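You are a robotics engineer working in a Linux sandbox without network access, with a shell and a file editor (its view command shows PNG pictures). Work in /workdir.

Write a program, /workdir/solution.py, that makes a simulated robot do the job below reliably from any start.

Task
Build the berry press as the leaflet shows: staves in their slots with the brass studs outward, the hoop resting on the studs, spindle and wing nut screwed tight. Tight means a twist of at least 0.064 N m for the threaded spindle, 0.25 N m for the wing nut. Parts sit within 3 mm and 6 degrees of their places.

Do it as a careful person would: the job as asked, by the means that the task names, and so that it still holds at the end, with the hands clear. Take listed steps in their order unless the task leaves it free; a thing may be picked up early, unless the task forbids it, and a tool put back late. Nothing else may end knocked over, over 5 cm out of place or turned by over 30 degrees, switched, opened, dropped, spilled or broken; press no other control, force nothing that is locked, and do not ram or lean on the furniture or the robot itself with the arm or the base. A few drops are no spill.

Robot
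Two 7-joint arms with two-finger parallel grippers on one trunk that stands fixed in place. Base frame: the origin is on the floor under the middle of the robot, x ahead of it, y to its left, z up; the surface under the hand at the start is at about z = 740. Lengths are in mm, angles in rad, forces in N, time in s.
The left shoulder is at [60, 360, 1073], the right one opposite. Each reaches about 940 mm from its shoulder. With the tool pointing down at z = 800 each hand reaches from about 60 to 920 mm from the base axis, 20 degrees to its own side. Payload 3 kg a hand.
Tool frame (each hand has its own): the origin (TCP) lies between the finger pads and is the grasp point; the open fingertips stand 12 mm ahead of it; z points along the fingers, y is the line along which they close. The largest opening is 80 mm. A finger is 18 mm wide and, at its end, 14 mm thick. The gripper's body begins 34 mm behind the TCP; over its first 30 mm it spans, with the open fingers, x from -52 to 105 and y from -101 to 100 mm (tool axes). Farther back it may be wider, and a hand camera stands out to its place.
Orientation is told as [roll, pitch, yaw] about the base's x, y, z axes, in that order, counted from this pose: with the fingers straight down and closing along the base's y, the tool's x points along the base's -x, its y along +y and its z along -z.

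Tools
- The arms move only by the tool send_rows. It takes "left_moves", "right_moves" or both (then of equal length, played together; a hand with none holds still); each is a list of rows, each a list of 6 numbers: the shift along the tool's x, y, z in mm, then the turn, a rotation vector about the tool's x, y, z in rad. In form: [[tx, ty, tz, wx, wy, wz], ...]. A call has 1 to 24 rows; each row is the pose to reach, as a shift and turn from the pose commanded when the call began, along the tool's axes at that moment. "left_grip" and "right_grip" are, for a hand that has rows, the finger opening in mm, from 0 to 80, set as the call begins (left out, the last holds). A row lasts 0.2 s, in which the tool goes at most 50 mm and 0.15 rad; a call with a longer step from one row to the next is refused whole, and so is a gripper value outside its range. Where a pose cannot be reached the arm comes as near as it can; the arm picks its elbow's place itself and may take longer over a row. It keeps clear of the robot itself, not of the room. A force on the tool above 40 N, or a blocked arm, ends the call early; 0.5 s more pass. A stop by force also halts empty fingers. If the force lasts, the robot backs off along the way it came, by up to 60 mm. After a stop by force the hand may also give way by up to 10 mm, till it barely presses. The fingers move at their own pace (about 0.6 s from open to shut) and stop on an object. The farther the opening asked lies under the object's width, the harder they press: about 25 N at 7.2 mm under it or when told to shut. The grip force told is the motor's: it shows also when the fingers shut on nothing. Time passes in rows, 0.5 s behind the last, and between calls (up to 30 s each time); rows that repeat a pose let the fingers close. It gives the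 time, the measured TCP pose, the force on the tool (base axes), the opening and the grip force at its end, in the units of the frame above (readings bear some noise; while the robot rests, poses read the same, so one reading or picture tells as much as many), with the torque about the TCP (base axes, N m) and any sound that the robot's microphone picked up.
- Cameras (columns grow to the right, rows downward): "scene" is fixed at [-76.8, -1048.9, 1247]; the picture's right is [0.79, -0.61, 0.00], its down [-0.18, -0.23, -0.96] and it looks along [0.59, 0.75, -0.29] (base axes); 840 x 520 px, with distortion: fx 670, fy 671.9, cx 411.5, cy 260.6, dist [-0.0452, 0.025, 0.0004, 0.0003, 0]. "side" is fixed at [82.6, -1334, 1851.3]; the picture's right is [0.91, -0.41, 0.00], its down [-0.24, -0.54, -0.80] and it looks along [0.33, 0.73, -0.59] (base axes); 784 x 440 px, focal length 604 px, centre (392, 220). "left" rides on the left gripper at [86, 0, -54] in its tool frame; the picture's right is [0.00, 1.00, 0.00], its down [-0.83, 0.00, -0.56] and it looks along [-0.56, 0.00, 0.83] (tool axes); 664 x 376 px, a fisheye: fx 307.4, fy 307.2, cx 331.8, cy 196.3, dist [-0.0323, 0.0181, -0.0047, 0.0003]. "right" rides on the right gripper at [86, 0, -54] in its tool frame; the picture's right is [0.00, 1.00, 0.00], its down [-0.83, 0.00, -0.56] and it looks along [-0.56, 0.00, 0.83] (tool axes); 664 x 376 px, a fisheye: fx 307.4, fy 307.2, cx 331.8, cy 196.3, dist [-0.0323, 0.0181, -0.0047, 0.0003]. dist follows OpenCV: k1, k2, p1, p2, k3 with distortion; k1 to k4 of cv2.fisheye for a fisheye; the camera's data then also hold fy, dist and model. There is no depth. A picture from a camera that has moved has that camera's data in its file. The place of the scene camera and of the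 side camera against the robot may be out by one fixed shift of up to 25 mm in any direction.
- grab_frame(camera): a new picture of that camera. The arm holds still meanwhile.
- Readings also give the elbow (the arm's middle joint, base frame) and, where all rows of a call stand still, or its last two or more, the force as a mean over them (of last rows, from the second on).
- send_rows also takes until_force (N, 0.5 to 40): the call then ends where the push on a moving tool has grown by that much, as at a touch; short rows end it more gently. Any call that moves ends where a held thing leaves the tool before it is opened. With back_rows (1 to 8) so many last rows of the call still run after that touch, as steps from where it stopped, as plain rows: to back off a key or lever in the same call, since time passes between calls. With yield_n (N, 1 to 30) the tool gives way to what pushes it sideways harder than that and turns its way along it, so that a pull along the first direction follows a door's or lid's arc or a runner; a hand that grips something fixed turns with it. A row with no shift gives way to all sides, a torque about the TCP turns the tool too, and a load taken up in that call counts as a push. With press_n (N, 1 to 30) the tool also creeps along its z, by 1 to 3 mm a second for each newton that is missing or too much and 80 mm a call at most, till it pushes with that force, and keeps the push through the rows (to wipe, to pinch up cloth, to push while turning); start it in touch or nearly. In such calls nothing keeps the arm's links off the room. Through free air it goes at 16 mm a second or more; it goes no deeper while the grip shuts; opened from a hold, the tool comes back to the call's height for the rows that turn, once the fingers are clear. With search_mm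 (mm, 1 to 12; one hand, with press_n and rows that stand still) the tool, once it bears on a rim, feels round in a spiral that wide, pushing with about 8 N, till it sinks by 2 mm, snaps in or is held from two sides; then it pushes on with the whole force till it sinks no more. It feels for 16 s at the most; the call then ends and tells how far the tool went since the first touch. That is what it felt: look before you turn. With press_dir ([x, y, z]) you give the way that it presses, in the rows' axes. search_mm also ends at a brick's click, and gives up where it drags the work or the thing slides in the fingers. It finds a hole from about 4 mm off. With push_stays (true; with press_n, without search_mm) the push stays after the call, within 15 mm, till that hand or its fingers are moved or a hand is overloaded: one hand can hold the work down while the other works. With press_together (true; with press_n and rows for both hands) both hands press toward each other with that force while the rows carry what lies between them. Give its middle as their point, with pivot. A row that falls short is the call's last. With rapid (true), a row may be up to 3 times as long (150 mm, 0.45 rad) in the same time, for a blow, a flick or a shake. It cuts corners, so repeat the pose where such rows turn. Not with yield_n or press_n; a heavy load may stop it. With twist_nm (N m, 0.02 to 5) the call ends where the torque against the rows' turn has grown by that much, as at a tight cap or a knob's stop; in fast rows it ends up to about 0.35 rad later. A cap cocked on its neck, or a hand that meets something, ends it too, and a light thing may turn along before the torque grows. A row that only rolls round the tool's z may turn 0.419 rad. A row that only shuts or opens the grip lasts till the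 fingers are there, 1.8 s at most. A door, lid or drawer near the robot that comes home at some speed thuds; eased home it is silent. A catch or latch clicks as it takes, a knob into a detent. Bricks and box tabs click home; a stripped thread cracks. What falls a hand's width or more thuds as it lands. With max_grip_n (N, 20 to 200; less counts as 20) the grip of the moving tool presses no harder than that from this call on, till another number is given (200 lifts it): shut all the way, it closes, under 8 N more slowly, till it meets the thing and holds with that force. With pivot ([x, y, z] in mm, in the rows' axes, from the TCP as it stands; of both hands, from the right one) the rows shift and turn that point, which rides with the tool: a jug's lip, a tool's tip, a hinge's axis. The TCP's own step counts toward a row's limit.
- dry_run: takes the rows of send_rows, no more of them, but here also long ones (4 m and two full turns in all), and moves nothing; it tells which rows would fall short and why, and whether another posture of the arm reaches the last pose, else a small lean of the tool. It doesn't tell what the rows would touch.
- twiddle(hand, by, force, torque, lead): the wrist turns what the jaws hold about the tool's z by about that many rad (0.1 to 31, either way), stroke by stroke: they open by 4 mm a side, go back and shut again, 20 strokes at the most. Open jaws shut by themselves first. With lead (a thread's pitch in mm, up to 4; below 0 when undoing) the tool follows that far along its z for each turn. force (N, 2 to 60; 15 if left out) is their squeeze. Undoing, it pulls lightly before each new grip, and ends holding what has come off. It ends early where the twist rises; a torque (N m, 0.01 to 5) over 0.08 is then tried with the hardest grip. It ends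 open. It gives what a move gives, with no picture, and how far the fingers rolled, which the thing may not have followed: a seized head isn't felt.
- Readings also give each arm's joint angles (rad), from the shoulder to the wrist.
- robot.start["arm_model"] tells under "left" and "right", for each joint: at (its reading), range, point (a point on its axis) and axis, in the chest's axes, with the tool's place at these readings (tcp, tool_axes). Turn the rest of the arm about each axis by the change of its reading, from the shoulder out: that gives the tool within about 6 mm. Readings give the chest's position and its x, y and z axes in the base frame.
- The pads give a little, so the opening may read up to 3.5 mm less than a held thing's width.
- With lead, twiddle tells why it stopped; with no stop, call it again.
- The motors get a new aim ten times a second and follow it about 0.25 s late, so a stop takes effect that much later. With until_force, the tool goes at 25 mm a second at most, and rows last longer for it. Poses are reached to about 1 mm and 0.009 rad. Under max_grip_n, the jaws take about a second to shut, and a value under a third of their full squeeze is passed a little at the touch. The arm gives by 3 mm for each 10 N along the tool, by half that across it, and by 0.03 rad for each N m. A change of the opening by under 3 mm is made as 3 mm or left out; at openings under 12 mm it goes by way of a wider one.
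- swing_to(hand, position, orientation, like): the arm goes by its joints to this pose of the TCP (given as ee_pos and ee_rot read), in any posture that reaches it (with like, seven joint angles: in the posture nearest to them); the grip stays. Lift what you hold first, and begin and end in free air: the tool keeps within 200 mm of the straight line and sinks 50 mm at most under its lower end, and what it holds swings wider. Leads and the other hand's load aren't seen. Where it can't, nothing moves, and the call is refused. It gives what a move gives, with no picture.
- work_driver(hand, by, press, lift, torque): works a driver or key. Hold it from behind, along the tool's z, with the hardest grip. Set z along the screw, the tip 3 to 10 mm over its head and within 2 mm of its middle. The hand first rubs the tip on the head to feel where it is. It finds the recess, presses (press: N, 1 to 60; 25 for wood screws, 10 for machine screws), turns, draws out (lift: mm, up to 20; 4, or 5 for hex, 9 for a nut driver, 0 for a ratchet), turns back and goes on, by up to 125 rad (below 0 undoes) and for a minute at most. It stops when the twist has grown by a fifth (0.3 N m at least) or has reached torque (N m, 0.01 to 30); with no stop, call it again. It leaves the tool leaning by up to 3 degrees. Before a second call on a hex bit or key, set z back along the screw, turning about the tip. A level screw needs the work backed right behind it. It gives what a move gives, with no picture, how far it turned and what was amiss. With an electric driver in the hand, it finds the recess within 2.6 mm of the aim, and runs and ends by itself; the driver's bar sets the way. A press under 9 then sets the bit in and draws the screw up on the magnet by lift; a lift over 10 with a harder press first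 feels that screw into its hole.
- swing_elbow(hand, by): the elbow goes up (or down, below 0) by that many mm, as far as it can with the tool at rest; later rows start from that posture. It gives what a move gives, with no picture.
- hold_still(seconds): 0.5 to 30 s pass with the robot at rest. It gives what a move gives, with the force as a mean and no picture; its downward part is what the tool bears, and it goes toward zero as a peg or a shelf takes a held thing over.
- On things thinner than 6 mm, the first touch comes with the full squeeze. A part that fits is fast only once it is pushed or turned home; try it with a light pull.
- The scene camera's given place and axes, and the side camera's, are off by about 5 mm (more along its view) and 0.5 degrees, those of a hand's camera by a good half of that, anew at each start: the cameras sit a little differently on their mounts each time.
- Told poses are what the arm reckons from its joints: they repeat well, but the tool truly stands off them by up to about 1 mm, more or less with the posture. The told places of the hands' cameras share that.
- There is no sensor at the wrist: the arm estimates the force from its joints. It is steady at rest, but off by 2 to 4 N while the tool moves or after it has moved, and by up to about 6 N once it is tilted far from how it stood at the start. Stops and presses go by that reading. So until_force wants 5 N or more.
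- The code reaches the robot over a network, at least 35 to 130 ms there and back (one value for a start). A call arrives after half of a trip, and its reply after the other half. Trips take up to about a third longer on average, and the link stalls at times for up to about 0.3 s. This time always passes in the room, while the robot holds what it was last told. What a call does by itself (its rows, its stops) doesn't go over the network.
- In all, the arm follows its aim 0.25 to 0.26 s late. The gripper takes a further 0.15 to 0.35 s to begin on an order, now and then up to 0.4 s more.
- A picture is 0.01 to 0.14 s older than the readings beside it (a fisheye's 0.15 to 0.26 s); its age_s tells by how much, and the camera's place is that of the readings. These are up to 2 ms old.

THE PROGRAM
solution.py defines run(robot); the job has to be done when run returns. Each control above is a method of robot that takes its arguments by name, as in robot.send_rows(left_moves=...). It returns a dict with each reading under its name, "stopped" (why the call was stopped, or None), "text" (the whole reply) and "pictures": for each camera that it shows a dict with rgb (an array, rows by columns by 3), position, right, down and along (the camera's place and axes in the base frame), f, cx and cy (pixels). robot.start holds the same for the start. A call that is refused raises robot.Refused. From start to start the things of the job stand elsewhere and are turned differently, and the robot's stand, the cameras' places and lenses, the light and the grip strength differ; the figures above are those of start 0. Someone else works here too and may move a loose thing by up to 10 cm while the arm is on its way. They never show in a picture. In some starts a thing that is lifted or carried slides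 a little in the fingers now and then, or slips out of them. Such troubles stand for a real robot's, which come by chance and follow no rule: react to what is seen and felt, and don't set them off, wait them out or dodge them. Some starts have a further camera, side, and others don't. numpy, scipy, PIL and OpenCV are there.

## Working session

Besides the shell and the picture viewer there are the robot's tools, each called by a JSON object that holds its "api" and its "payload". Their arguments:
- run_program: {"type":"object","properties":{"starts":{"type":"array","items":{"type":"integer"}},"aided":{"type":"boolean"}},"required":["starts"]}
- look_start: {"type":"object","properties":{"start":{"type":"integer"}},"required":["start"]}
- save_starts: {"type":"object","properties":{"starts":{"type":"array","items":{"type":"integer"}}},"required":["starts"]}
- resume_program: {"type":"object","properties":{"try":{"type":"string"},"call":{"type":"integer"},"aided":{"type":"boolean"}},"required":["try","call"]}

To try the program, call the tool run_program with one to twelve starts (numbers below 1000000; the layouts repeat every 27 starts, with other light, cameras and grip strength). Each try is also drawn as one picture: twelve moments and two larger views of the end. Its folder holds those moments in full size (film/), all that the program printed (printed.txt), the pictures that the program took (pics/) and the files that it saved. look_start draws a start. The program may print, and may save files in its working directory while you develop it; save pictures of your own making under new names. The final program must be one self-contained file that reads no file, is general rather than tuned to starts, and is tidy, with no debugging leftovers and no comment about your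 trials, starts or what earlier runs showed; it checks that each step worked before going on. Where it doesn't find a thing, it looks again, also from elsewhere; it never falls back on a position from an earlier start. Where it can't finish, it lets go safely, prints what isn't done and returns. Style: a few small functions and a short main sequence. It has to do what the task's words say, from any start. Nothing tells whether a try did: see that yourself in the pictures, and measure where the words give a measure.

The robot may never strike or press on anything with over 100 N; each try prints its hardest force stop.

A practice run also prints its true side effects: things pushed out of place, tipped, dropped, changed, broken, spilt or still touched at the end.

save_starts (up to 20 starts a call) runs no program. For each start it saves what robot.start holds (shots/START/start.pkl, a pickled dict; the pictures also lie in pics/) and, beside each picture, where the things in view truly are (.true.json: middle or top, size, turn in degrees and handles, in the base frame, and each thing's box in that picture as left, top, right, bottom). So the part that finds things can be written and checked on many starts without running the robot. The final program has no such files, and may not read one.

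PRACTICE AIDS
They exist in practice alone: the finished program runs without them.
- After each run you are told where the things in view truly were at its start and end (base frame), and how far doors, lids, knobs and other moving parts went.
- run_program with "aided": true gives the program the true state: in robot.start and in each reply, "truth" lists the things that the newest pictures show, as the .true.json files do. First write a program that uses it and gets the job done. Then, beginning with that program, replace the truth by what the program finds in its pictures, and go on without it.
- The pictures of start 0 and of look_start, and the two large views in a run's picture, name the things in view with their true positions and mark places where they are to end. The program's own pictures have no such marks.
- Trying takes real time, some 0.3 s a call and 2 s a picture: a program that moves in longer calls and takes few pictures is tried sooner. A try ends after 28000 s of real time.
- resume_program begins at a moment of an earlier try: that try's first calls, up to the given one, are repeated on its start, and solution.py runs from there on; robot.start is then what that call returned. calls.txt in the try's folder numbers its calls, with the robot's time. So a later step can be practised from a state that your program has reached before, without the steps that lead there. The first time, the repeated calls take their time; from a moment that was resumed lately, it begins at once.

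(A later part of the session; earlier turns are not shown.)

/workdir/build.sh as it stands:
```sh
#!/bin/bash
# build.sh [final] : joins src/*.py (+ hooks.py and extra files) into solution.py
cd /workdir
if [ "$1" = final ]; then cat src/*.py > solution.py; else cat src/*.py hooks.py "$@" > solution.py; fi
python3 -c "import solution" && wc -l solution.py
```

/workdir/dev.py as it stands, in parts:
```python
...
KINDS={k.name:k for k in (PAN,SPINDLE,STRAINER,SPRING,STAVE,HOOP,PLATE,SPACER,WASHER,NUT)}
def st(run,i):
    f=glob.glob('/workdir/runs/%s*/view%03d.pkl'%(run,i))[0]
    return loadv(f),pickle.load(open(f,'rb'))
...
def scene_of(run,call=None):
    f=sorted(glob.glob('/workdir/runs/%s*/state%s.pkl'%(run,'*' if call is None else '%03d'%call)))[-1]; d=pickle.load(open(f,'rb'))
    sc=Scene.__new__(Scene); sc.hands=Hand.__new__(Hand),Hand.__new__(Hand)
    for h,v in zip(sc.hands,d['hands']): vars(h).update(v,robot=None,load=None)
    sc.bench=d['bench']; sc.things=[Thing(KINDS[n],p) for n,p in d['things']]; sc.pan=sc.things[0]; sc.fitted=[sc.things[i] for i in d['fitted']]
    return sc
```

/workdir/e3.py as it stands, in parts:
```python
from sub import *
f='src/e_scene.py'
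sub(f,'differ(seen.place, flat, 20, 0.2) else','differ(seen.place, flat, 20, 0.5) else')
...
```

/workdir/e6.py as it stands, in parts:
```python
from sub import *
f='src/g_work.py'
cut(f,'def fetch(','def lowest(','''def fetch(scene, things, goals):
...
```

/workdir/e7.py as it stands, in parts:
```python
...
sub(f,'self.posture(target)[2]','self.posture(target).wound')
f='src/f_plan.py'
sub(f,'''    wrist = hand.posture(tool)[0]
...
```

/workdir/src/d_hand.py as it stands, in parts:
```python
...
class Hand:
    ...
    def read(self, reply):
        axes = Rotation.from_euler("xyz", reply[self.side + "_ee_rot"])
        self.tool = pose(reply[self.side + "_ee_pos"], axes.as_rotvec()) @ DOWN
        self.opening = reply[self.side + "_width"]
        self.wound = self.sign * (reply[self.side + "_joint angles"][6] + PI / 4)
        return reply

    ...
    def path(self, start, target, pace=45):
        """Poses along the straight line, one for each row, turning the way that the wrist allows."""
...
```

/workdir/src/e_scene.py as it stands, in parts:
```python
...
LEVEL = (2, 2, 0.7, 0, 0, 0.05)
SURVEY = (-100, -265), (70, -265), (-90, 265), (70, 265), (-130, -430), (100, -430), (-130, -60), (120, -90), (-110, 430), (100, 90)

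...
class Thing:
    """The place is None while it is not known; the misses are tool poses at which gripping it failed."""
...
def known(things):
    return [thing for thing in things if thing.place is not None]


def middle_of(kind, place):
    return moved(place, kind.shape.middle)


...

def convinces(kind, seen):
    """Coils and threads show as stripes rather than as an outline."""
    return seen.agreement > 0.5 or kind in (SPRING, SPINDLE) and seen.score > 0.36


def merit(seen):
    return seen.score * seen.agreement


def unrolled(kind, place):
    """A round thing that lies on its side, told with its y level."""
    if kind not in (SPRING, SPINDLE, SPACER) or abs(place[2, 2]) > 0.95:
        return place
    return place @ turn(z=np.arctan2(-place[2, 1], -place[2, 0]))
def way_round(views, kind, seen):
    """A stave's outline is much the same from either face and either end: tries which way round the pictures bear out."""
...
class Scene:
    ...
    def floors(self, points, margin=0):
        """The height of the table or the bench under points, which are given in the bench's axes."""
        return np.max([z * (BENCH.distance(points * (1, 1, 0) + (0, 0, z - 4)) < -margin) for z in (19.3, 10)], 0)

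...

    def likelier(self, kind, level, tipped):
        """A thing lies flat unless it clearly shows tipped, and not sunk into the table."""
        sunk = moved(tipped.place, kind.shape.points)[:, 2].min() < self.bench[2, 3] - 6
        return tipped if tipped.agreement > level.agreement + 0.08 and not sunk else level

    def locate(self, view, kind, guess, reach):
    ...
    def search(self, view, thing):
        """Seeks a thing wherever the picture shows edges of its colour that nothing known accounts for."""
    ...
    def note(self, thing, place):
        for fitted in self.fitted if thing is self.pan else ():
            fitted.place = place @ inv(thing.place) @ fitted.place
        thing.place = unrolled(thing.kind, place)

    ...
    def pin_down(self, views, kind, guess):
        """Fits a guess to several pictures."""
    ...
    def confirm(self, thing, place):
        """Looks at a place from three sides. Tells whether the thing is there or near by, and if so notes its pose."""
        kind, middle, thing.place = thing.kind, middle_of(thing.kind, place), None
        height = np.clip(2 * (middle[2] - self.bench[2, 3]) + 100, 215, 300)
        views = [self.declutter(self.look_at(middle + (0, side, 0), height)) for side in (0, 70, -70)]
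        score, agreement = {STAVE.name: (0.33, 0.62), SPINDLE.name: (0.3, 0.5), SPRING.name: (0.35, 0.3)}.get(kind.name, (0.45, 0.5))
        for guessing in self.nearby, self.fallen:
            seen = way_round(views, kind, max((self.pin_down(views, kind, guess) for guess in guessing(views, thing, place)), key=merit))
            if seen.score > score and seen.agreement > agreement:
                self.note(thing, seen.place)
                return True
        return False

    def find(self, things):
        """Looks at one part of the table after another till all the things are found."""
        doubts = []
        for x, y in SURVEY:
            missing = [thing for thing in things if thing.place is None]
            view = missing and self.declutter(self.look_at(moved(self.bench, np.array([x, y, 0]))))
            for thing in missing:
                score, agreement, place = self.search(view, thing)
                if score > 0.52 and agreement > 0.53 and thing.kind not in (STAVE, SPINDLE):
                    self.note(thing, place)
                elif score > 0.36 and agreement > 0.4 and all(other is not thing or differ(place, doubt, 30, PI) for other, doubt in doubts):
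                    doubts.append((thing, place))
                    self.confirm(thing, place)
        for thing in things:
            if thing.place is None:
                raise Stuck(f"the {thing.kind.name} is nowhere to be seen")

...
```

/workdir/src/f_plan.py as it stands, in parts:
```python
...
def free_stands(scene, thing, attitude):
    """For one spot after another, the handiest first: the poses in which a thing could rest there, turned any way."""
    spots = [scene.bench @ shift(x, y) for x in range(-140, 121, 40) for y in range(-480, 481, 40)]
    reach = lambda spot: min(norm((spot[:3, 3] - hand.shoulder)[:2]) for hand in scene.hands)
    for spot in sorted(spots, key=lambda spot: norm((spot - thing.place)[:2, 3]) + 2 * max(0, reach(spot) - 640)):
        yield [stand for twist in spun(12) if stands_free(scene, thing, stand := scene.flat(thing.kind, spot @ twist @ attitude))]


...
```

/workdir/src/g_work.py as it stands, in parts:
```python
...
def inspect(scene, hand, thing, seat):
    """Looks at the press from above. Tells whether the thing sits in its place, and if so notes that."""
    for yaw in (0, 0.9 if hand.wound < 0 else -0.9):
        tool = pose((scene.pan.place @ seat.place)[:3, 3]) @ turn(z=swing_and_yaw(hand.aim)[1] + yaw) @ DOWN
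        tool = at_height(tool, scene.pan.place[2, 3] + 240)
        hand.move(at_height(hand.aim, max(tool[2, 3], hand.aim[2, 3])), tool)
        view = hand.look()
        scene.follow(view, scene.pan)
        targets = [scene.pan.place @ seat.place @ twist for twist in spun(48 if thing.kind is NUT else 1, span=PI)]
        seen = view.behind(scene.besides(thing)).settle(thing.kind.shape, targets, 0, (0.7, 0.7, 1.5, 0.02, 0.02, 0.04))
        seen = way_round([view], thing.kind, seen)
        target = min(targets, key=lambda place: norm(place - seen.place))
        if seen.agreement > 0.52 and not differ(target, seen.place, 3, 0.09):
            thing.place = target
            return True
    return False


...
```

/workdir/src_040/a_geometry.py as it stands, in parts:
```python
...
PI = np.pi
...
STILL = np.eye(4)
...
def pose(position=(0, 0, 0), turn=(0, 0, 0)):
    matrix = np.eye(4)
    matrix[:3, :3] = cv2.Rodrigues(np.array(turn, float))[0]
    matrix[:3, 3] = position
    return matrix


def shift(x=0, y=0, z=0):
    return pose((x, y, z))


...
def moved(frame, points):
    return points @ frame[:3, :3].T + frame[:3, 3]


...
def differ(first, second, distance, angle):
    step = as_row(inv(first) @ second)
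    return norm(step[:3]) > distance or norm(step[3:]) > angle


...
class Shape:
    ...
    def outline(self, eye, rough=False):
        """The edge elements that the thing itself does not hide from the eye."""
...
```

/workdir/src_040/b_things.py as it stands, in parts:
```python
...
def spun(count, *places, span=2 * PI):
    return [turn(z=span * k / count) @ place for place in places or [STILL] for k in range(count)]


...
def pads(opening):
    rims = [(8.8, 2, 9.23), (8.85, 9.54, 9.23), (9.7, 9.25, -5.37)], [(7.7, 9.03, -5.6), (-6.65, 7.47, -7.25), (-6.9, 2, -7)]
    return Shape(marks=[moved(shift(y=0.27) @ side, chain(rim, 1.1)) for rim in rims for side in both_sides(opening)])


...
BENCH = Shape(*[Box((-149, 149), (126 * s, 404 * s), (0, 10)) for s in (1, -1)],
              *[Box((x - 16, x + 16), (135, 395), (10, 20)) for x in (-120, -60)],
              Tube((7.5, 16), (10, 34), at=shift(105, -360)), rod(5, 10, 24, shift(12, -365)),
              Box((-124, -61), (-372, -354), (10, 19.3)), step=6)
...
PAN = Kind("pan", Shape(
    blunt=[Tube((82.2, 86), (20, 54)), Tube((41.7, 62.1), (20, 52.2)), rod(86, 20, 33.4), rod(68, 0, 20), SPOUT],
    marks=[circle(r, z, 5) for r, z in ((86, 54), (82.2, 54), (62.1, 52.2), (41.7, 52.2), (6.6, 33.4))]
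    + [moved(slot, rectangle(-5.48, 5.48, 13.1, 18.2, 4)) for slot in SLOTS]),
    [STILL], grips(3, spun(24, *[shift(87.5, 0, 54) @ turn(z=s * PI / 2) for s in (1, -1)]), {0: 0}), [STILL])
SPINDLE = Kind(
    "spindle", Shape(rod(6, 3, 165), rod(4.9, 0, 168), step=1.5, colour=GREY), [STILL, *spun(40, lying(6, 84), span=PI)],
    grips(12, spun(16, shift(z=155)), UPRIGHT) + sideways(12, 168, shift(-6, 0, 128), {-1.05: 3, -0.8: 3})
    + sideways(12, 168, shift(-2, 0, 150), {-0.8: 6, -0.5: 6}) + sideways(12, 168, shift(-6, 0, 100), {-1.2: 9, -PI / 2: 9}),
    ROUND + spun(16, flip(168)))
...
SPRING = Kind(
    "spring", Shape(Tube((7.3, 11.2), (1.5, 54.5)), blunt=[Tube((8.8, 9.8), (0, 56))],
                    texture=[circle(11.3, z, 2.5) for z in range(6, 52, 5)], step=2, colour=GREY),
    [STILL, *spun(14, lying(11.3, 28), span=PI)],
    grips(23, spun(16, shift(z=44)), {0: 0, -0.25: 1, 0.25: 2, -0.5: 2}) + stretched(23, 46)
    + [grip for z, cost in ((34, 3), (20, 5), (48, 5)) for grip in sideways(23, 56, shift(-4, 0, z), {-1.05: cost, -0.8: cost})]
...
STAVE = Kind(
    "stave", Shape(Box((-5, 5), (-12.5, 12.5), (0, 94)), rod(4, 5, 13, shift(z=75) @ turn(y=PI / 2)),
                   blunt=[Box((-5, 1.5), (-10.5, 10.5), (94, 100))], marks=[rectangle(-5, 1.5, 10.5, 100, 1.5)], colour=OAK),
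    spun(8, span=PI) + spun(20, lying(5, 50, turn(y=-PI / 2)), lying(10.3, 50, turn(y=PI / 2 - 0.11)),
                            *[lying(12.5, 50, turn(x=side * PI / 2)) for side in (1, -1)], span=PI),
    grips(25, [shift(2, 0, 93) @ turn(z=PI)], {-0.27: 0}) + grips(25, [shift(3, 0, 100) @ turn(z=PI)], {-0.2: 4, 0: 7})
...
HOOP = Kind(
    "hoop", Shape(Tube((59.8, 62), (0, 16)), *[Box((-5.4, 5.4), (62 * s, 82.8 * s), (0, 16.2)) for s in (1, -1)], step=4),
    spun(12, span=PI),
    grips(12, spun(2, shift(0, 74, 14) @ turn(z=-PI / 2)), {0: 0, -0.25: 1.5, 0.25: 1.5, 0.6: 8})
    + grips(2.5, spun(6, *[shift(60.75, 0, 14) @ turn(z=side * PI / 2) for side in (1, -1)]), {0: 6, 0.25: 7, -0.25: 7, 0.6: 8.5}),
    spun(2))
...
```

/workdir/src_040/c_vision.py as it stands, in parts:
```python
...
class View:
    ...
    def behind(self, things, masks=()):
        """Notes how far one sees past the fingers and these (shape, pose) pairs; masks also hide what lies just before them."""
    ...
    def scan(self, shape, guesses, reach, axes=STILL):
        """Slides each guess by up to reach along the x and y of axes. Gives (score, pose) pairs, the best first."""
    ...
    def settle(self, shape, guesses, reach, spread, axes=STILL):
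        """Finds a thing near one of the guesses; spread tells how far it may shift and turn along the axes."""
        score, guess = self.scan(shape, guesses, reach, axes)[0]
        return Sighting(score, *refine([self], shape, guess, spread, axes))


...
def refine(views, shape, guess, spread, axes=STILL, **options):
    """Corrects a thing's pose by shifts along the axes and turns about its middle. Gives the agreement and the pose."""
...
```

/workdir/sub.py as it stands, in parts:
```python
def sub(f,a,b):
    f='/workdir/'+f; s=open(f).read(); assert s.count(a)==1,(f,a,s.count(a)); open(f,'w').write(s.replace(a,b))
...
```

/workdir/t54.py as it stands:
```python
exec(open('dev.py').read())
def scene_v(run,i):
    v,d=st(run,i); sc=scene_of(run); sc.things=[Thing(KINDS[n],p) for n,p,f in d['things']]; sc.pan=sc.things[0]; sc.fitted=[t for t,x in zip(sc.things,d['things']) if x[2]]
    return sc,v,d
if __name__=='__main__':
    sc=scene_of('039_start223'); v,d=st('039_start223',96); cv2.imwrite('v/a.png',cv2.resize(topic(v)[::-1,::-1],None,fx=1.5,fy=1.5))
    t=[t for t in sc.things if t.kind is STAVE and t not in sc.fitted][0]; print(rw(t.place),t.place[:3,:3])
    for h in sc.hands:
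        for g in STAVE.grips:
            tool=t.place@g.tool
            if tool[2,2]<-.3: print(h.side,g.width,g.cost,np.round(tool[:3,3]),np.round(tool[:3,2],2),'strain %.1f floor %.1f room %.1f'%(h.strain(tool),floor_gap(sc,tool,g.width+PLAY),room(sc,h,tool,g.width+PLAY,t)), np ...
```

```bash
cd /workdir && cat > t73.py <<'EOF'
import glob,re,collections,numpy as np
F=collections.defaultdict(list); T=collections.defaultdict(list)
for f in sorted(glob.glob('runs/03[5-9]_*/log.txt')+glob.glob('runs/04[03]*/log.txt')):
    run=f.split('/')[1]; S=collections.defaultdict(list); done=False
    for l in open(f):
        if '===' in l: done=True; break
        if m:=re.search(r'search v(\d+) (.*?) ([\d.]+) ([\d.]+) \[(.*?)\]',l): S[m[2]].append((float(m[3]),float(m[4]),np.array(m[5].split(),float)[:2],m[1]))
    if not done: continue
    for k,v in S.items():
        if k=='spacer': continue
        for s,a,p,n in v[:-1]:
            (F if np.linalg.norm(p-v[-1][2])>45 else T)[k].append((round(s*a,2),s,a,run[:3]+'_'+run[9:]+'v'+n))
for k in F: print('FALSE',k,len(F[k]),[f'{s}/{a}' for m,s,a,r in sorted(F[k])[::-1][:7]])
for k in T: print('TRUE-skipped',k,len(T[k]),[f'{s}/{a}' for m,s,a,r in sorted(T[k])[::-1][:7]])
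EOF
python3 t73.py; grep -h "CONFIRM" runs/04[03]*/log.txt runs/03[89]*/log.txt | grep "stave False 0.[456]" | cut -c1-150
```

```text
FALSE hoop 1 ['0.45/0.43']
FALSE strainer disc 1 ['0.35/0.44']
TRUE-skipped spring 7 ['0.45/0.79', '0.51/0.65', '0.47/0.68', '0.45/0.69', '0.52/0.58', '0.47/0.52', '0.44/0.55']
TRUE-skipped wing nut 2 ['0.4/0.74', '0.46/0.5']
TRUE-skipped hoop 1 ['0.59/0.52']
TRUE-skipped strainer disc 2 ['0.47/0.45', '0.41/0.48']
[517 979s]   CONFIRM v93 stave False 0.60 0.59 [ 540. -618.  740.] axis [ 0.17 -0.91 -0.38] from [ 547. -542.  759.]
[632 1240s]   CONFIRM v119 stave False 0.40 0.54 [948. -32. 759.] axis [-0.23  0.94  0.24] from [951. -48. 752.]
[646 1293s]   CONFIRM v122 stave False 0.41 0.55 [956.  -8. 753.] axis [-0.07 -1.    0.02] from [951. -48. 752.]
[663 1355s]   CONFIRM v126 stave False 0.51 0.54 [687. 256. 801.] axis [ 0.06 -0.39  0.92] from [716. 250. 767.]
[675 1396s]   CONFIRM v129 stave False 0.48 0.54 [687. 256. 801.] axis [ 0.06 -0.4   0.91] from [716. 250. 767.]
[740 1614s]   CONFIRM v145 stave False 0.40 0.45 [ 523. -341.  748.] axis [ 0.28 -0.67 -0.69] from [ 552. -218.  749.]
[147 358s]   CONFIRM v26 stave False 0.55 0.62 [685. 438. 745.] axis [0.22 0.97 0.11] from [698. 376. 800.]
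[231 501s]   CONFIRM v41 stave False 0.43 0.44 [548. 180. 753.] axis [ 0.05  0.9  -0.43] from [633. 169. 799.]
[453 887s]   CONFIRM v83 stave False 0.40 0.40 [ 524. -461.  748.] axis [ 0.28 -0.77 -0.57] from [ 550. -428.  759.]
[498 1034s]   CONFIRM v94 stave False 0.44 0.48 [532. 399. 739.] axis [ 0.26  0.76 -0.59] from [552. 318. 744.]
[539 1183s]   CONFIRM v104 stave False 0.46 0.49 [ 554. -161.  743.] axis [ 0.14  0.94 -0.32] from [ 548. -172.  757.]
[555 1239s]   CONFIRM v108 stave False 0.40 0.40 [ 983. -136.  755.] axis [-0.15  0.99  0.04] from [ 978. -176.  788.]
[329 672s]   CONFIRM v60 stave False 0.43 0.43 [552. 227. 747.] axis [ 0.08  0.95 -0.29] from [593. 204. 807.]
```

```bash
cd /workdir && cp -r src src_043 && cat > /tmp/e.py <<'EOF'
import sys; sys.path.insert(0,'/workdir')
from sub import *
E='src/e_scene.py'
sub(E,'''def convinces(kind, seen):
    """Coils and threads show as stripes rather than as an outline."""
    return seen.agreement > 0.5 or kind in (SPRING, SPINDLE) and seen.score > 0.36


def merit(seen):
    return seen.score * seen.agreement
''','''def merit(seen):
    return seen.score * seen.agreement


def convinces(kind, seen):
    """Thin things show only some of their edges; coils and threads show as stripes rather than as an outline."""
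    return seen.agreement > 0.5 or kind is not PAN and merit(seen) > 0.19 or kind in (SPRING, SPINDLE) and seen.score > 0.36
''')
sub(E,'''SURVEY = (''','''LEAST = {STAVE.name: (0.28, 0.56), SPINDLE.name: (0.3, 0.48), SPRING.name: (0.33, 0.3), HOOP.name: (0.5, 0.38)}  # score, agreement
SURVEY = (''')
sub(E,'''    def likelier(self, kind, level, tipped):
        """A thing lies flat unless it clearly shows tipped, and not sunk into the table."""
        sunk = moved(tipped.place, kind.shape.points)[:, 2].min() < self.bench[2, 3] - 6
        return tipped if tipped.agreement > level.agreement + 0.08 and not sunk else level
''','''    def sunk(self, kind, place):
        return moved(place, kind.shape.points)[:, 2].min() < self.bench[2, 3] - 6

    def likelier(self, kind, level, tipped):
        """A thing lies flat unless it clearly shows tipped."""
        return tipped if tipped.agreement > level.agreement + 0.08 and not self.sunk(kind, tipped.place) else level
''')
sub(E,'''        score, agreement = {STAVE.name: (0.33, 0.62), SPINDLE.name: (0.3, 0.5), SPRING.name: (0.35, 0.3)}.get(kind.name, (0.45, 0.5))
        for guessing in self.nearby, self.fallen:
            seen = way_round(views, kind, max((self.pin_down(views, kind, guess) for guess in guessing(views, thing, place)), key=merit))
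            if seen.score > score and seen.agreement > agreement:
                self.note(thing, seen.place)
                return True
        return False
''','''        (score, agreement), best = LEAST.get(kind.name, (0.42, 0.48)), 0
        for guessing in self.nearby, self.fallen:
            seen = way_round(views, kind, max((self.pin_down(views, kind, guess) for guess in guessing(views, thing, place)), key=merit))
            if seen.score > score and seen.agreement > agreement and merit(seen) > best and not self.sunk(kind, seen.place):
                best = merit(seen)
                self.note(thing, seen.place)
            if best > 0.3:
                break
        return best > 0
''')
sub(E,"elif score > 0.36 and agreement > 0.4 and all(","elif score > 0.33 and agreement > 0.35 and all(")
sub('src/g_work.py',"if seen.agreement > 0.52 and not differ(target","if seen.agreement > (0.54 if thing.kind is STAVE else 0.46) and not differ(target")
sub('src/f_plan.py','''    for spot in sorted(spots, key=lambda spot: norm((spot - thing.place)[:2, 3]) + 2 * max(0, reach(spot) - 640)):''',
'''    wood_on_wood = lambda spot: thing.kind is STAVE and scene.floors(moved(inv(scene.bench), spot[:3, 3])) == 0
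    for spot in sorted(spots, key=lambda spot: norm((spot - thing.place)[:2, 3]) + 2 * max(0, reach(spot) - 640) + 100 * wood_on_wood(spot)):''')
EOF
python3 /tmp/e.py; cat sub.py; cat t48.py | head -30
```

```text
def sub(f,a,b):
    f='/workdir/'+f; s=open(f).read(); assert s.count(a)==1,(f,a,s.count(a)); open(f,'w').write(s.replace(a,b))
def cut(f,a,b,new):
    f='/workdir/'+f; s=open(f).read(); i=s.index(a); j=s.index(b,i+1) if b else len(s); open(f,'w').write(s[:i]+new+s[j:])
from t46 import *
D=drops(); GT=pickle.load(open('stavegt.pkl','rb'))
def setup(n):
    run,k,idx,vs,origin,loss=D[n]; V=[st(run,i) for i in vs]; sc=scene_at(V[0][1]); th=sc.things[idx]; th.trail=[middle_of(th.kind,origin),middle_of(th.kind,loss)]
    prev=[m for m in GT if m<n and D[m][0]==run]
    if prev:
        old=[P for t,ag,P in GT[prev[-1]][1]]
        for t in sc.things:
            if t.kind is STAVE and t is not th and t not in sc.fitted: t.place=None
        old=[P for P in old if norm((P-origin)[:2,3])>12 and not any(norm((P-f.place)[:3,3])<8 for f in sc.fitted)]
        for t,P in zip([t for t in sc.things if t.kind is STAVE and t is not th and t not in sc.fitted],old): t.place=P
    return sc,th,[v for v,_ in V],origin,loss
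def leanings(place):
    return [about(place[:3,3],place[:3,:3]@(x,y,0))@shift(z=4)@place for x in np.arange(-1,1.01,.08) for y in (-.45,-.22,0,.22,.45)]
def err(P,n):
    e=[(norm(middle_of(STAVE,P)-middle_of(STAVE,Q)),norm(as_row(inv(Q)@P)[3:]),Q is GT[n][0]) for t,ag,Q in GT[n][1]]
    d,a,own=min(e); return f'{"OWN" if own else "oth"} {d:4.1f} {a:.2f}' if d<8 else 'FALSE %d'%d
def joint(views,kind,P):
    ag,P=refine(views,kind.shape,P,(4,4,4,.1,.1,.1)); return Sighting(np.mean([v.rate(kind.shape,P,np.zeros((1,3))) for v in views]),ag,P)
if __name__=='__main__':
  for n in GT:
    sc,th,V,origin,loss=setup(n); t=time.time()
    views=[sc.declutter(V[i]).behind(sc.around(th)) for i in (0,2,3)]
    c=[g for v in views for g in v.scan(STAVE.shape,leanings(origin),16)[:2]]
    s=max((joint(views,STAVE,P) for _,P in c),key=merit); s=way_round(views,STAVE,s)
    s1=joint(views[:1],STAVE,c[0][1])
    print(n,f'{c[0][0]:.2f} single {s1.score:.2f} {s1.agreement:.2f} {err(s1.place,n)} | {s.score:.2f} {s.agreement:.2f} {err(s.place,n)} | true',np.round(joint(views,STAVE,GT[n][0])[:2],2),f'{time.time()-t:.0f}s')
```

```bash
cd /workdir && cat > /tmp/e.py <<'EOF'
import sys; sys.path.insert(0,'/workdir')
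from sub import *
E='src/e_scene.py'
sub(E,'''    def sunk(self, kind, place):
        return moved(place, kind.shape.points)[:, 2].min() < self.bench[2, 3] - 6
''','''    def sunk(self, kind, place):
        return self.bench[2, 3] - moved(place, kind.shape.points)[:, 2].min()
''')
sub(E,"and not self.sunk(kind, tipped.place) else","and self.sunk(kind, tipped.place) < 6 else")
sub(E,"and not self.sunk(kind, seen.place):","and self.sunk(kind, seen.place) < 10:")
EOF
python3 /tmp/e.py; cat > t74.py <<'EOF'
# replays every logged confirm of some runs with the present code
from t54 import *
import re
L=[]
for f in sorted(sum([glob.glob('runs/%s*/log.txt'%r) for r in sys.argv[2:]],[])):
    for l in open(f):
        if m:=re.search(r'CONFIRM v(\d+) (.*?) (True|False) ([\d.]+) ([\d.]+) \[(.*?)\] axis \[(.*?)\] from \[(.*?)\]',l):
            if m[3]=='False' or float(m[4])*float(m[5])<.3: L.append((f.split('/')[1],int(m[1]),m[2],m[3],m[4],m[5],np.array(m[6].split(),float),np.array(m[8].split(),float)))
for run,i,name,ok,s,a,p,frm in L[int(sys.argv[1])::2]:
    sc,v,d=scene_v(run,i); th=[t for t in sc.things if t.kind.name==name and t.place is None]
    th=th[0]; it=iter([st(run,j)[0] for j in (i,i+1,i+2)]); sc.look_at=lambda *a:next(it)
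    prev=[t.place for t in known(scene_v(run,i-1)[0].things) if t.kind.name==name and norm(middle_of(t.kind,t.place)-frm)<6]
    place=prev[0] if prev else pose(frm-th.kind.shape.middle)
    got=[]; g=Scene.confirm.__globals__; old=g['way_round']; g['way_round']=lambda *a:(got.append(old(*a)),got[-1])[1]
    t0=time.time(); r=sc.confirm(th,place); g['way_round']=old
    tr=[t for t in d.get('truth') or [] if name.split()[-1] in t['name']]
    e=min([norm(middle_of(th.kind,th.place)-t['centre']) for t in tr],default=-1) if r else -1
    print(f'{run[:3]}_{run[9:]} v{i} {name[:6]} was {ok[0]} {s}/{a} now {str(r)[0]}',' '.join(f'{x.score:.2f}/{x.agreement:.2f}' for x in got),f'err {e:.0f}',(np.round(middle_of(th.kind,th.place)),round(th.place[2,2],2)) if r else '',flush=True)
EOF
(timeout 570 python3 t74.py 0 043 > /tmp/a0.txt 2>&1 & timeout 570 python3 t74.py 1 043 > /tmp/a1.txt 2>&1; wait); cat /tmp/a0.txt /tmp/a1.txt | sort | cut -c1-130
```

```text
043_222 v10 spring was T 0.44/0.60 now T 0.27/0.39 0.46/0.62 err 1 (array([ 559., -368.,  751.]), np.float64(0.0))
043_223 v10 spring was T 0.43/0.54 now T 0.24/0.27 0.42/0.52 err 2 (array([ 673., -494.,  750.]), np.float64(0.0))
043_223 v112 stave was F 0.36/0.41 now F 0.32/0.31 0.31/0.48 err -1 
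043_223 v115 stave was F 0.35/0.46 now F 0.31/0.32 0.32/0.52 err -1 
043_223 v119 stave was F 0.40/0.54 now F 0.25/0.31 0.42/0.57 err -1 
043_223 v122 stave was F 0.41/0.55 now F 0.29/0.30 0.42/0.52 err -1 
043_223 v52 stave was F 0.30/0.39 now F 0.30/0.45 0.23/0.48 err -1 
043_223 v59 stave was T 0.35/0.63 now T 0.35/0.63 0.55/0.77 err 1 (array([689., 270., 811.]), np.float64(0.87))
043_223 v63 stave was T 0.46/0.63 now T 0.46/0.64 0.45/0.77 err 0 (array([689., 270., 811.]), np.float64(0.87))
043_223 v94 stave was F 0.38/0.60 now T 0.46/0.60 0.38/0.60 err 2 (array([698., 385., 791.]), np.float64(1.0))
```

```bash
cd /workdir && pgrep -af python | head; diff -r src src_043 | head -80; (timeout 560 python3 t74.py 0 043_start236 043_start246 > /tmp/a0.txt 2>&1 & timeout 560 python3 t74.py 1 043_start244 > /tmp/a1.txt 2>&1; wait); cat /tmp/a0.txt /tmp/a1.txt | sort | cut -c1-130
```

```text
diff -r src/e_scene.py src_043/e_scene.py
5d4
< LEAST = {STAVE.name: (0.28, 0.56), SPINDLE.name: (0.3, 0.48), SPRING.name: (0.33, 0.3), HOOP.name: (0.5, 0.38)}  # score, agreement
41,42c40,42
< def merit(seen):
<     return seen.score * seen.agreement
---
> def convinces(kind, seen):
>     """Coils and threads show as stripes rather than as an outline."""
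>     return seen.agreement > 0.5 or kind in (SPRING, SPINDLE) and seen.score > 0.36
45,47c45,46
< def convinces(kind, seen):
<     """Thin things show only some of their edges; coils and threads show as stripes rather than as an outline."""
<     return seen.agreement > 0.5 or kind is not PAN and merit(seen) > 0.19 or kind in (SPRING, SPINDLE) and seen.score > 0.36
---
> def merit(seen):
>     return seen.score * seen.agreement
121,123d119
<     def sunk(self, kind, place):
<         return self.bench[2, 3] - moved(place, kind.shape.points)[:, 2].min()
< 
125,126c121,123
<         """A thing lies flat unless it clearly shows tipped."""
<         return tipped if tipped.agreement > level.agreement + 0.08 and self.sunk(kind, tipped.place) < 6 else level
---
>         """A thing lies flat unless it clearly shows tipped, and not sunk into the table."""
>         sunk = moved(tipped.place, kind.shape.points)[:, 2].min() < self.bench[2, 3] - 6
>         return tipped if tipped.agreement > level.agreement + 0.08 and not sunk else level
241c238
<         (score, agreement), best = LEAST.get(kind.name, (0.42, 0.48)), 0
---
>         score, agreement = {STAVE.name: (0.33, 0.62), SPINDLE.name: (0.3, 0.5), SPRING.name: (0.35, 0.3)}.get(kind.name, (0.45, 0.5))
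244,245c241
<             if seen.score > score and seen.agreement > agreement and merit(seen) > best and self.sunk(kind, seen.place) < 10:
<                 best = merit(seen)
---
>             if seen.score > score and seen.agreement > agreement:
247,249c243,244
<             if best > 0.3:
<                 break
<         return best > 0
---
>                 return True
>         return False
261c256
<                 elif score > 0.33 and agreement > 0.35 and all(other is not thing or differ(place, doubt, 30, PI) for other, doubt in doubts):
---
>                 elif score > 0.36 and agreement > 0.4 and all(other is not thing or differ(place, doubt, 30, PI) for other, doubt in doubts):
diff -r src/f_plan.py src_043/f_plan.py
84,85c84
<     wood_on_wood = lambda spot: thing.kind is STAVE and scene.floors(moved(inv(scene.bench), spot[:3, 3])) == 0
<     for spot in sorted(spots, key=lambda spot: norm((spot - thing.place)[:2, 3]) + 2 * max(0, reach(spot) - 640) + 100 * wood_on_wood(spot)):
---
>     for spot in sorted(spots, key=lambda spot: norm((spot - thing.place)[:2, 3]) + 2 * max(0, reach(spot) - 640)):
diff -r src/g_work.py src_043/g_work.py
191c191
<         if seen.agreement > (0.54 if thing.kind is STAVE else 0.46) and not differ(target, seen.place, 3, 0.09):
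---
>         if seen.agreement > 0.52 and not differ(target, seen.place, 3, 0.09):
                      ~~~~~~~~^^^^^
           ~~~~~~~^^^^^^^
    sc,v,d=scene_v(run,i); th=[t for t in sc.things if t.kind.name==name and t.place is None]
    v,d=st(run,i); sc=scene_of(run); sc.things=[Thing(KINDS[n],p) for n,p,f in d['things']]; sc.pan=sc.things[0]; sc.fitted=[t for
  File "/workdir/t54.py", line 3, in scene_v
  File "/workdir/t74.py", line 10, in <module>
  File "<string>", line 56, in scene_of
043_244 v52 spring was T 0.35/0.39 now T 0.35/0.39 0.60/0.70 err 1 (array([ 656., -258.,  761.]), np.float64(-0.0))
043_244 v60 spring was T 0.35/0.39 now T 0.35/0.39 0.56/0.70 err 1 (array([ 657., -258.,  760.]), np.float64(-0.0))
043_244 v68 spring was T 0.36/0.43 now T 0.36/0.43 0.57/0.65 err 1 (array([ 657., -258.,  760.]), np.float64(0.0))
043_244 v76 spring was T 0.38/0.42 now T 0.38/0.42 0.57/0.67 err 2 (array([ 657., -258.,  760.]), np.float64(0.0))
IndexError: list index out of range
Traceback (most recent call last):
```

```bash
cd /workdir && cat > t54.py <<'EOF'
exec(open('dev.py').read())
def scene_v(run,i):
    v,d=st(run,i); sc=scene_of(run if glob.glob('/workdir/runs/%s*/state*.pkl'%run) else '043_start241'); sc.bench=d['bench']
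    sc.things=[Thing(KINDS[n],p) for n,p,f in d['things']]; sc.pan=sc.things[0]; sc.fitted=[t for t,x in zip(sc.things,d['things']) if x[2]]
    return sc,v,d
EOF
cat > t75.py <<'EOF'
# margins of the start-up thresholds
from t54 import *
R=[]
for r in sorted(glob.glob('runs/03[5-9]_*')+glob.glob('runs/04[03]_*')):
    run=r.split('/')[1]
    if not os.path.exists(r+'/view005.pkl'): continue
    row=[]
    for i in (1,2):
        v,d=st(run,i); shape=pads(v.opening)
        g=v.scan(shape,[v.tool@shift(z=z) for z in range(-16,17)],16,axes=v.tool)[0][1]
        row.append(refine([v],shape,g,(3,3,3,.005,.005,.005),v.camera)[0])
    b=st(run,5)[1]['bench']
    for i in (3,4):
        v,d=st(run,i); row.append(refine([v.behind([])],BENCH,b,(5,5,3,0,0,.03),windows=(8,5,3,2,1.5))[0])
    v,d=st(run,5); p=st(run,6)[1]['things'][0][1]
    if p is None: print(run,'pan not found at first look'); continue
    s=v.behind([]).settle(PAN.shape,[p],4,LEVEL); row+=[s.score,s.agreement]; R.append((run,row))
A=np.array([r for _,r in R]); print(len(A)); 
for k,n in enumerate(['pads L','pads R','bench L','bench R','pan score','pan agr']):
    o=np.argsort(A[:,k])[:3]; print(n,'median %.2f'%np.median(A[:,k]),[(round(A[j,k],2).item(),R[j][0]) for j in o])
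EOF
(timeout 560 python3 t74.py 0 043_start236 043_start246 > /tmp/a0.txt 2>&1 & timeout 560 python3 t75.py > /tmp/a1.txt 2>&1; wait); cat /tmp/a0.txt /tmp/a1.txt | cut -c1-150
```

```text
043_236 v8 spring was T 0.38/0.52 now T 0.26/0.32 0.38/0.52 err 2 (array([ 770., -294.,  751.]), np.float64(0.0))
043_246 v26 stave was F 0.55/0.62 now T 0.21/0.26 0.55/0.62 err 6 (array([685., 438., 745.]), np.float64(0.11))
043_246 v83 stave was F 0.40/0.40 now F 0.45/0.61 0.35/0.41 err -1 
043_246 v94 stave was F 0.44/0.48 now F 0.54/0.62 0.42/0.49 err -1 
043_246 v104 stave was F 0.46/0.49 now F 0.39/0.48 0.45/0.52 err -1 
035_start154 pan not found at first look
56
pads L median 0.99 [(0.96, '038_start235'), (0.96, '043_start236'), (0.96, '035_start155')]
pads R median 0.99 [(0.96, '043_start247'), (0.96, '043_start241'), (0.96, '039_start235')]
bench L median 0.65 [(0.56, '040_start236'), (0.56, '043_start240'), (0.56, '043_start236')]
bench R median 0.65 [(0.57, '040_start233'), (0.59, '038_start231'), (0.59, '043_start240')]
pan score median 0.80 [(0.79, '040_start233'), (0.79, '035_start142'), (0.79, '036_start200')]
pan agr median 0.95 [(0.91, '038_start231'), (0.91, '040_start231'), (0.92, '037_start207')]
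```

```bash
cd /workdir && head -12 runs/035_start154/log.txt | cut -c1-140; cat > t76.py <<'EOF'
from t54 import *
for run in ('043_start236','040_start233','043_start241'):
    b=st(run,5)[1]['bench']
    for i in (3,4):
        v,d=st(run,i); v.behind([])
        print(run,i,[round(refine([v],BENCH,b@shift(*o),(5,5,3,0,0,.03),windows=(8,5,3,2,1.5))[0],2).item() for o in ((0,0),(60,0),(-60,0),(0,52),(0,-52),(30,0),(0,25),(100,100))])
sc,v,d=scene_v('035_start154',5)
guesses=[sc.bench@shift(x,y) for x in range(-170,200,60) for y in range(-180,181,60)]
m=v.behind([]).scan(PAN.shape,guesses,30)[0][1]; print(v.settle(PAN.shape,[m@t for t in spun(12,span=PI/5)],4,LEVEL)[:2], m[:3,3])
EOF
python3 t76.py
```

```text
[4 7s] mount left [ 83.1   3.1 -50.5 -26.9 -26.8  86.8]
[6 8s] mount right [ 86.8  -2.6 -50.6 -26.7 -26.9  86.8]
[9 14s] bench [735.3  36.8 739.1   0.    0.    1. ] tint [1.42 1.   0.41]
[16 30s] bench [736.3  37.9 739.5   0.    0.    1.1] tint [1.57 1.   0.41]
[21 39s] pan [804.9  34.4 738.8   0.    0.  179.7]
[26 48s]   search v7 pressure plate 0.63 0.83 [584.9 -95.2 747.6  -1.  -12.1  -0.4]
[26 48s]   search v7 strainer disc 0.41 0.48 [ 909.  -143.3  749.7    2.3    5.6    0.8]
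[26 48s]   search v7 spacer 0.72 0.88 [ 837.9 -243.5  749.6    0.     0.    -5.9]
[26 48s]   search v7 spacer 0.75 0.81 [ 747.9 -249.1  749.2    0.     0.    -5.9]
[26 48s]   search v7 washer 0.57 0.63 [ 648.4 -327.5  758.9    0.     0.     1.1]
[26 48s]   search v7 wing nut 0.46 0.50 [ 580.1 -320.9  750.9   80.7  -64.2  -86.4]
[26 48s]   search v7 spring 0.45 0.79 [ 762.6 -107.5  749.9    0.     0.     8. ]
043_start236 3 [0.56, 0.27, 0.31, 0.38, 0.37, 0.26, 0.42, 0.18]
043_start236 4 [0.66, 0.37, 0.39, 0.47, 0.45, 0.42, 0.48, 0.24]
040_start233 3 [0.67, 0.37, 0.37, 0.41, 0.44, 0.37, 0.48, 0.18]
040_start233 4 [0.57, 0.31, 0.31, 0.38, 0.38, 0.34, 0.42, 0.19]
043_start241 3 [0.66, 0.32, 0.41, 0.39, 0.42, 0.38, 0.46, 0.14]
043_start241 4 [0.64, 0.34, 0.36, 0.4, 0.42, 0.37, 0.46, 0.19]
(np.float64(0.769356076413163), np.float64(0.8662309530082376)) [805.278  34.225 739.123]
```

```bash
cd /workdir && cat > t77.py <<'EOF'
from t54 import *
sc,v,d=scene_v('043_start223',76)
t=[t for t in known(sc.things) if t.kind is STAVE and t not in sc.fitted]; t=min(t,key=lambda t:t.place[2,2]); print(rw(t.place))
t0=time.time(); n=0
for stands in free_stands(sc,t,STILL):
    if stands: print(len(stands),rw(stands[0]),round(time.time()-t0,1)); n+=1
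    if n>3: break
EOF
python3 t77.py; ./build.sh
```

```text
[692.3 271.9 756.9   0.8 -45.8 173.8]
6 [736.8 268.5 749.4   0.    0.   -0.7] 0.4
12 [737.3 308.5 749.4   0.    0.   -0.7] 0.4
12 [698.3 389.  739.4   0.    0.   -0.7] 0.8
12 [658.3 389.5 739.4   0.    0.   -0.7] 0.8
1550 solution.py
```

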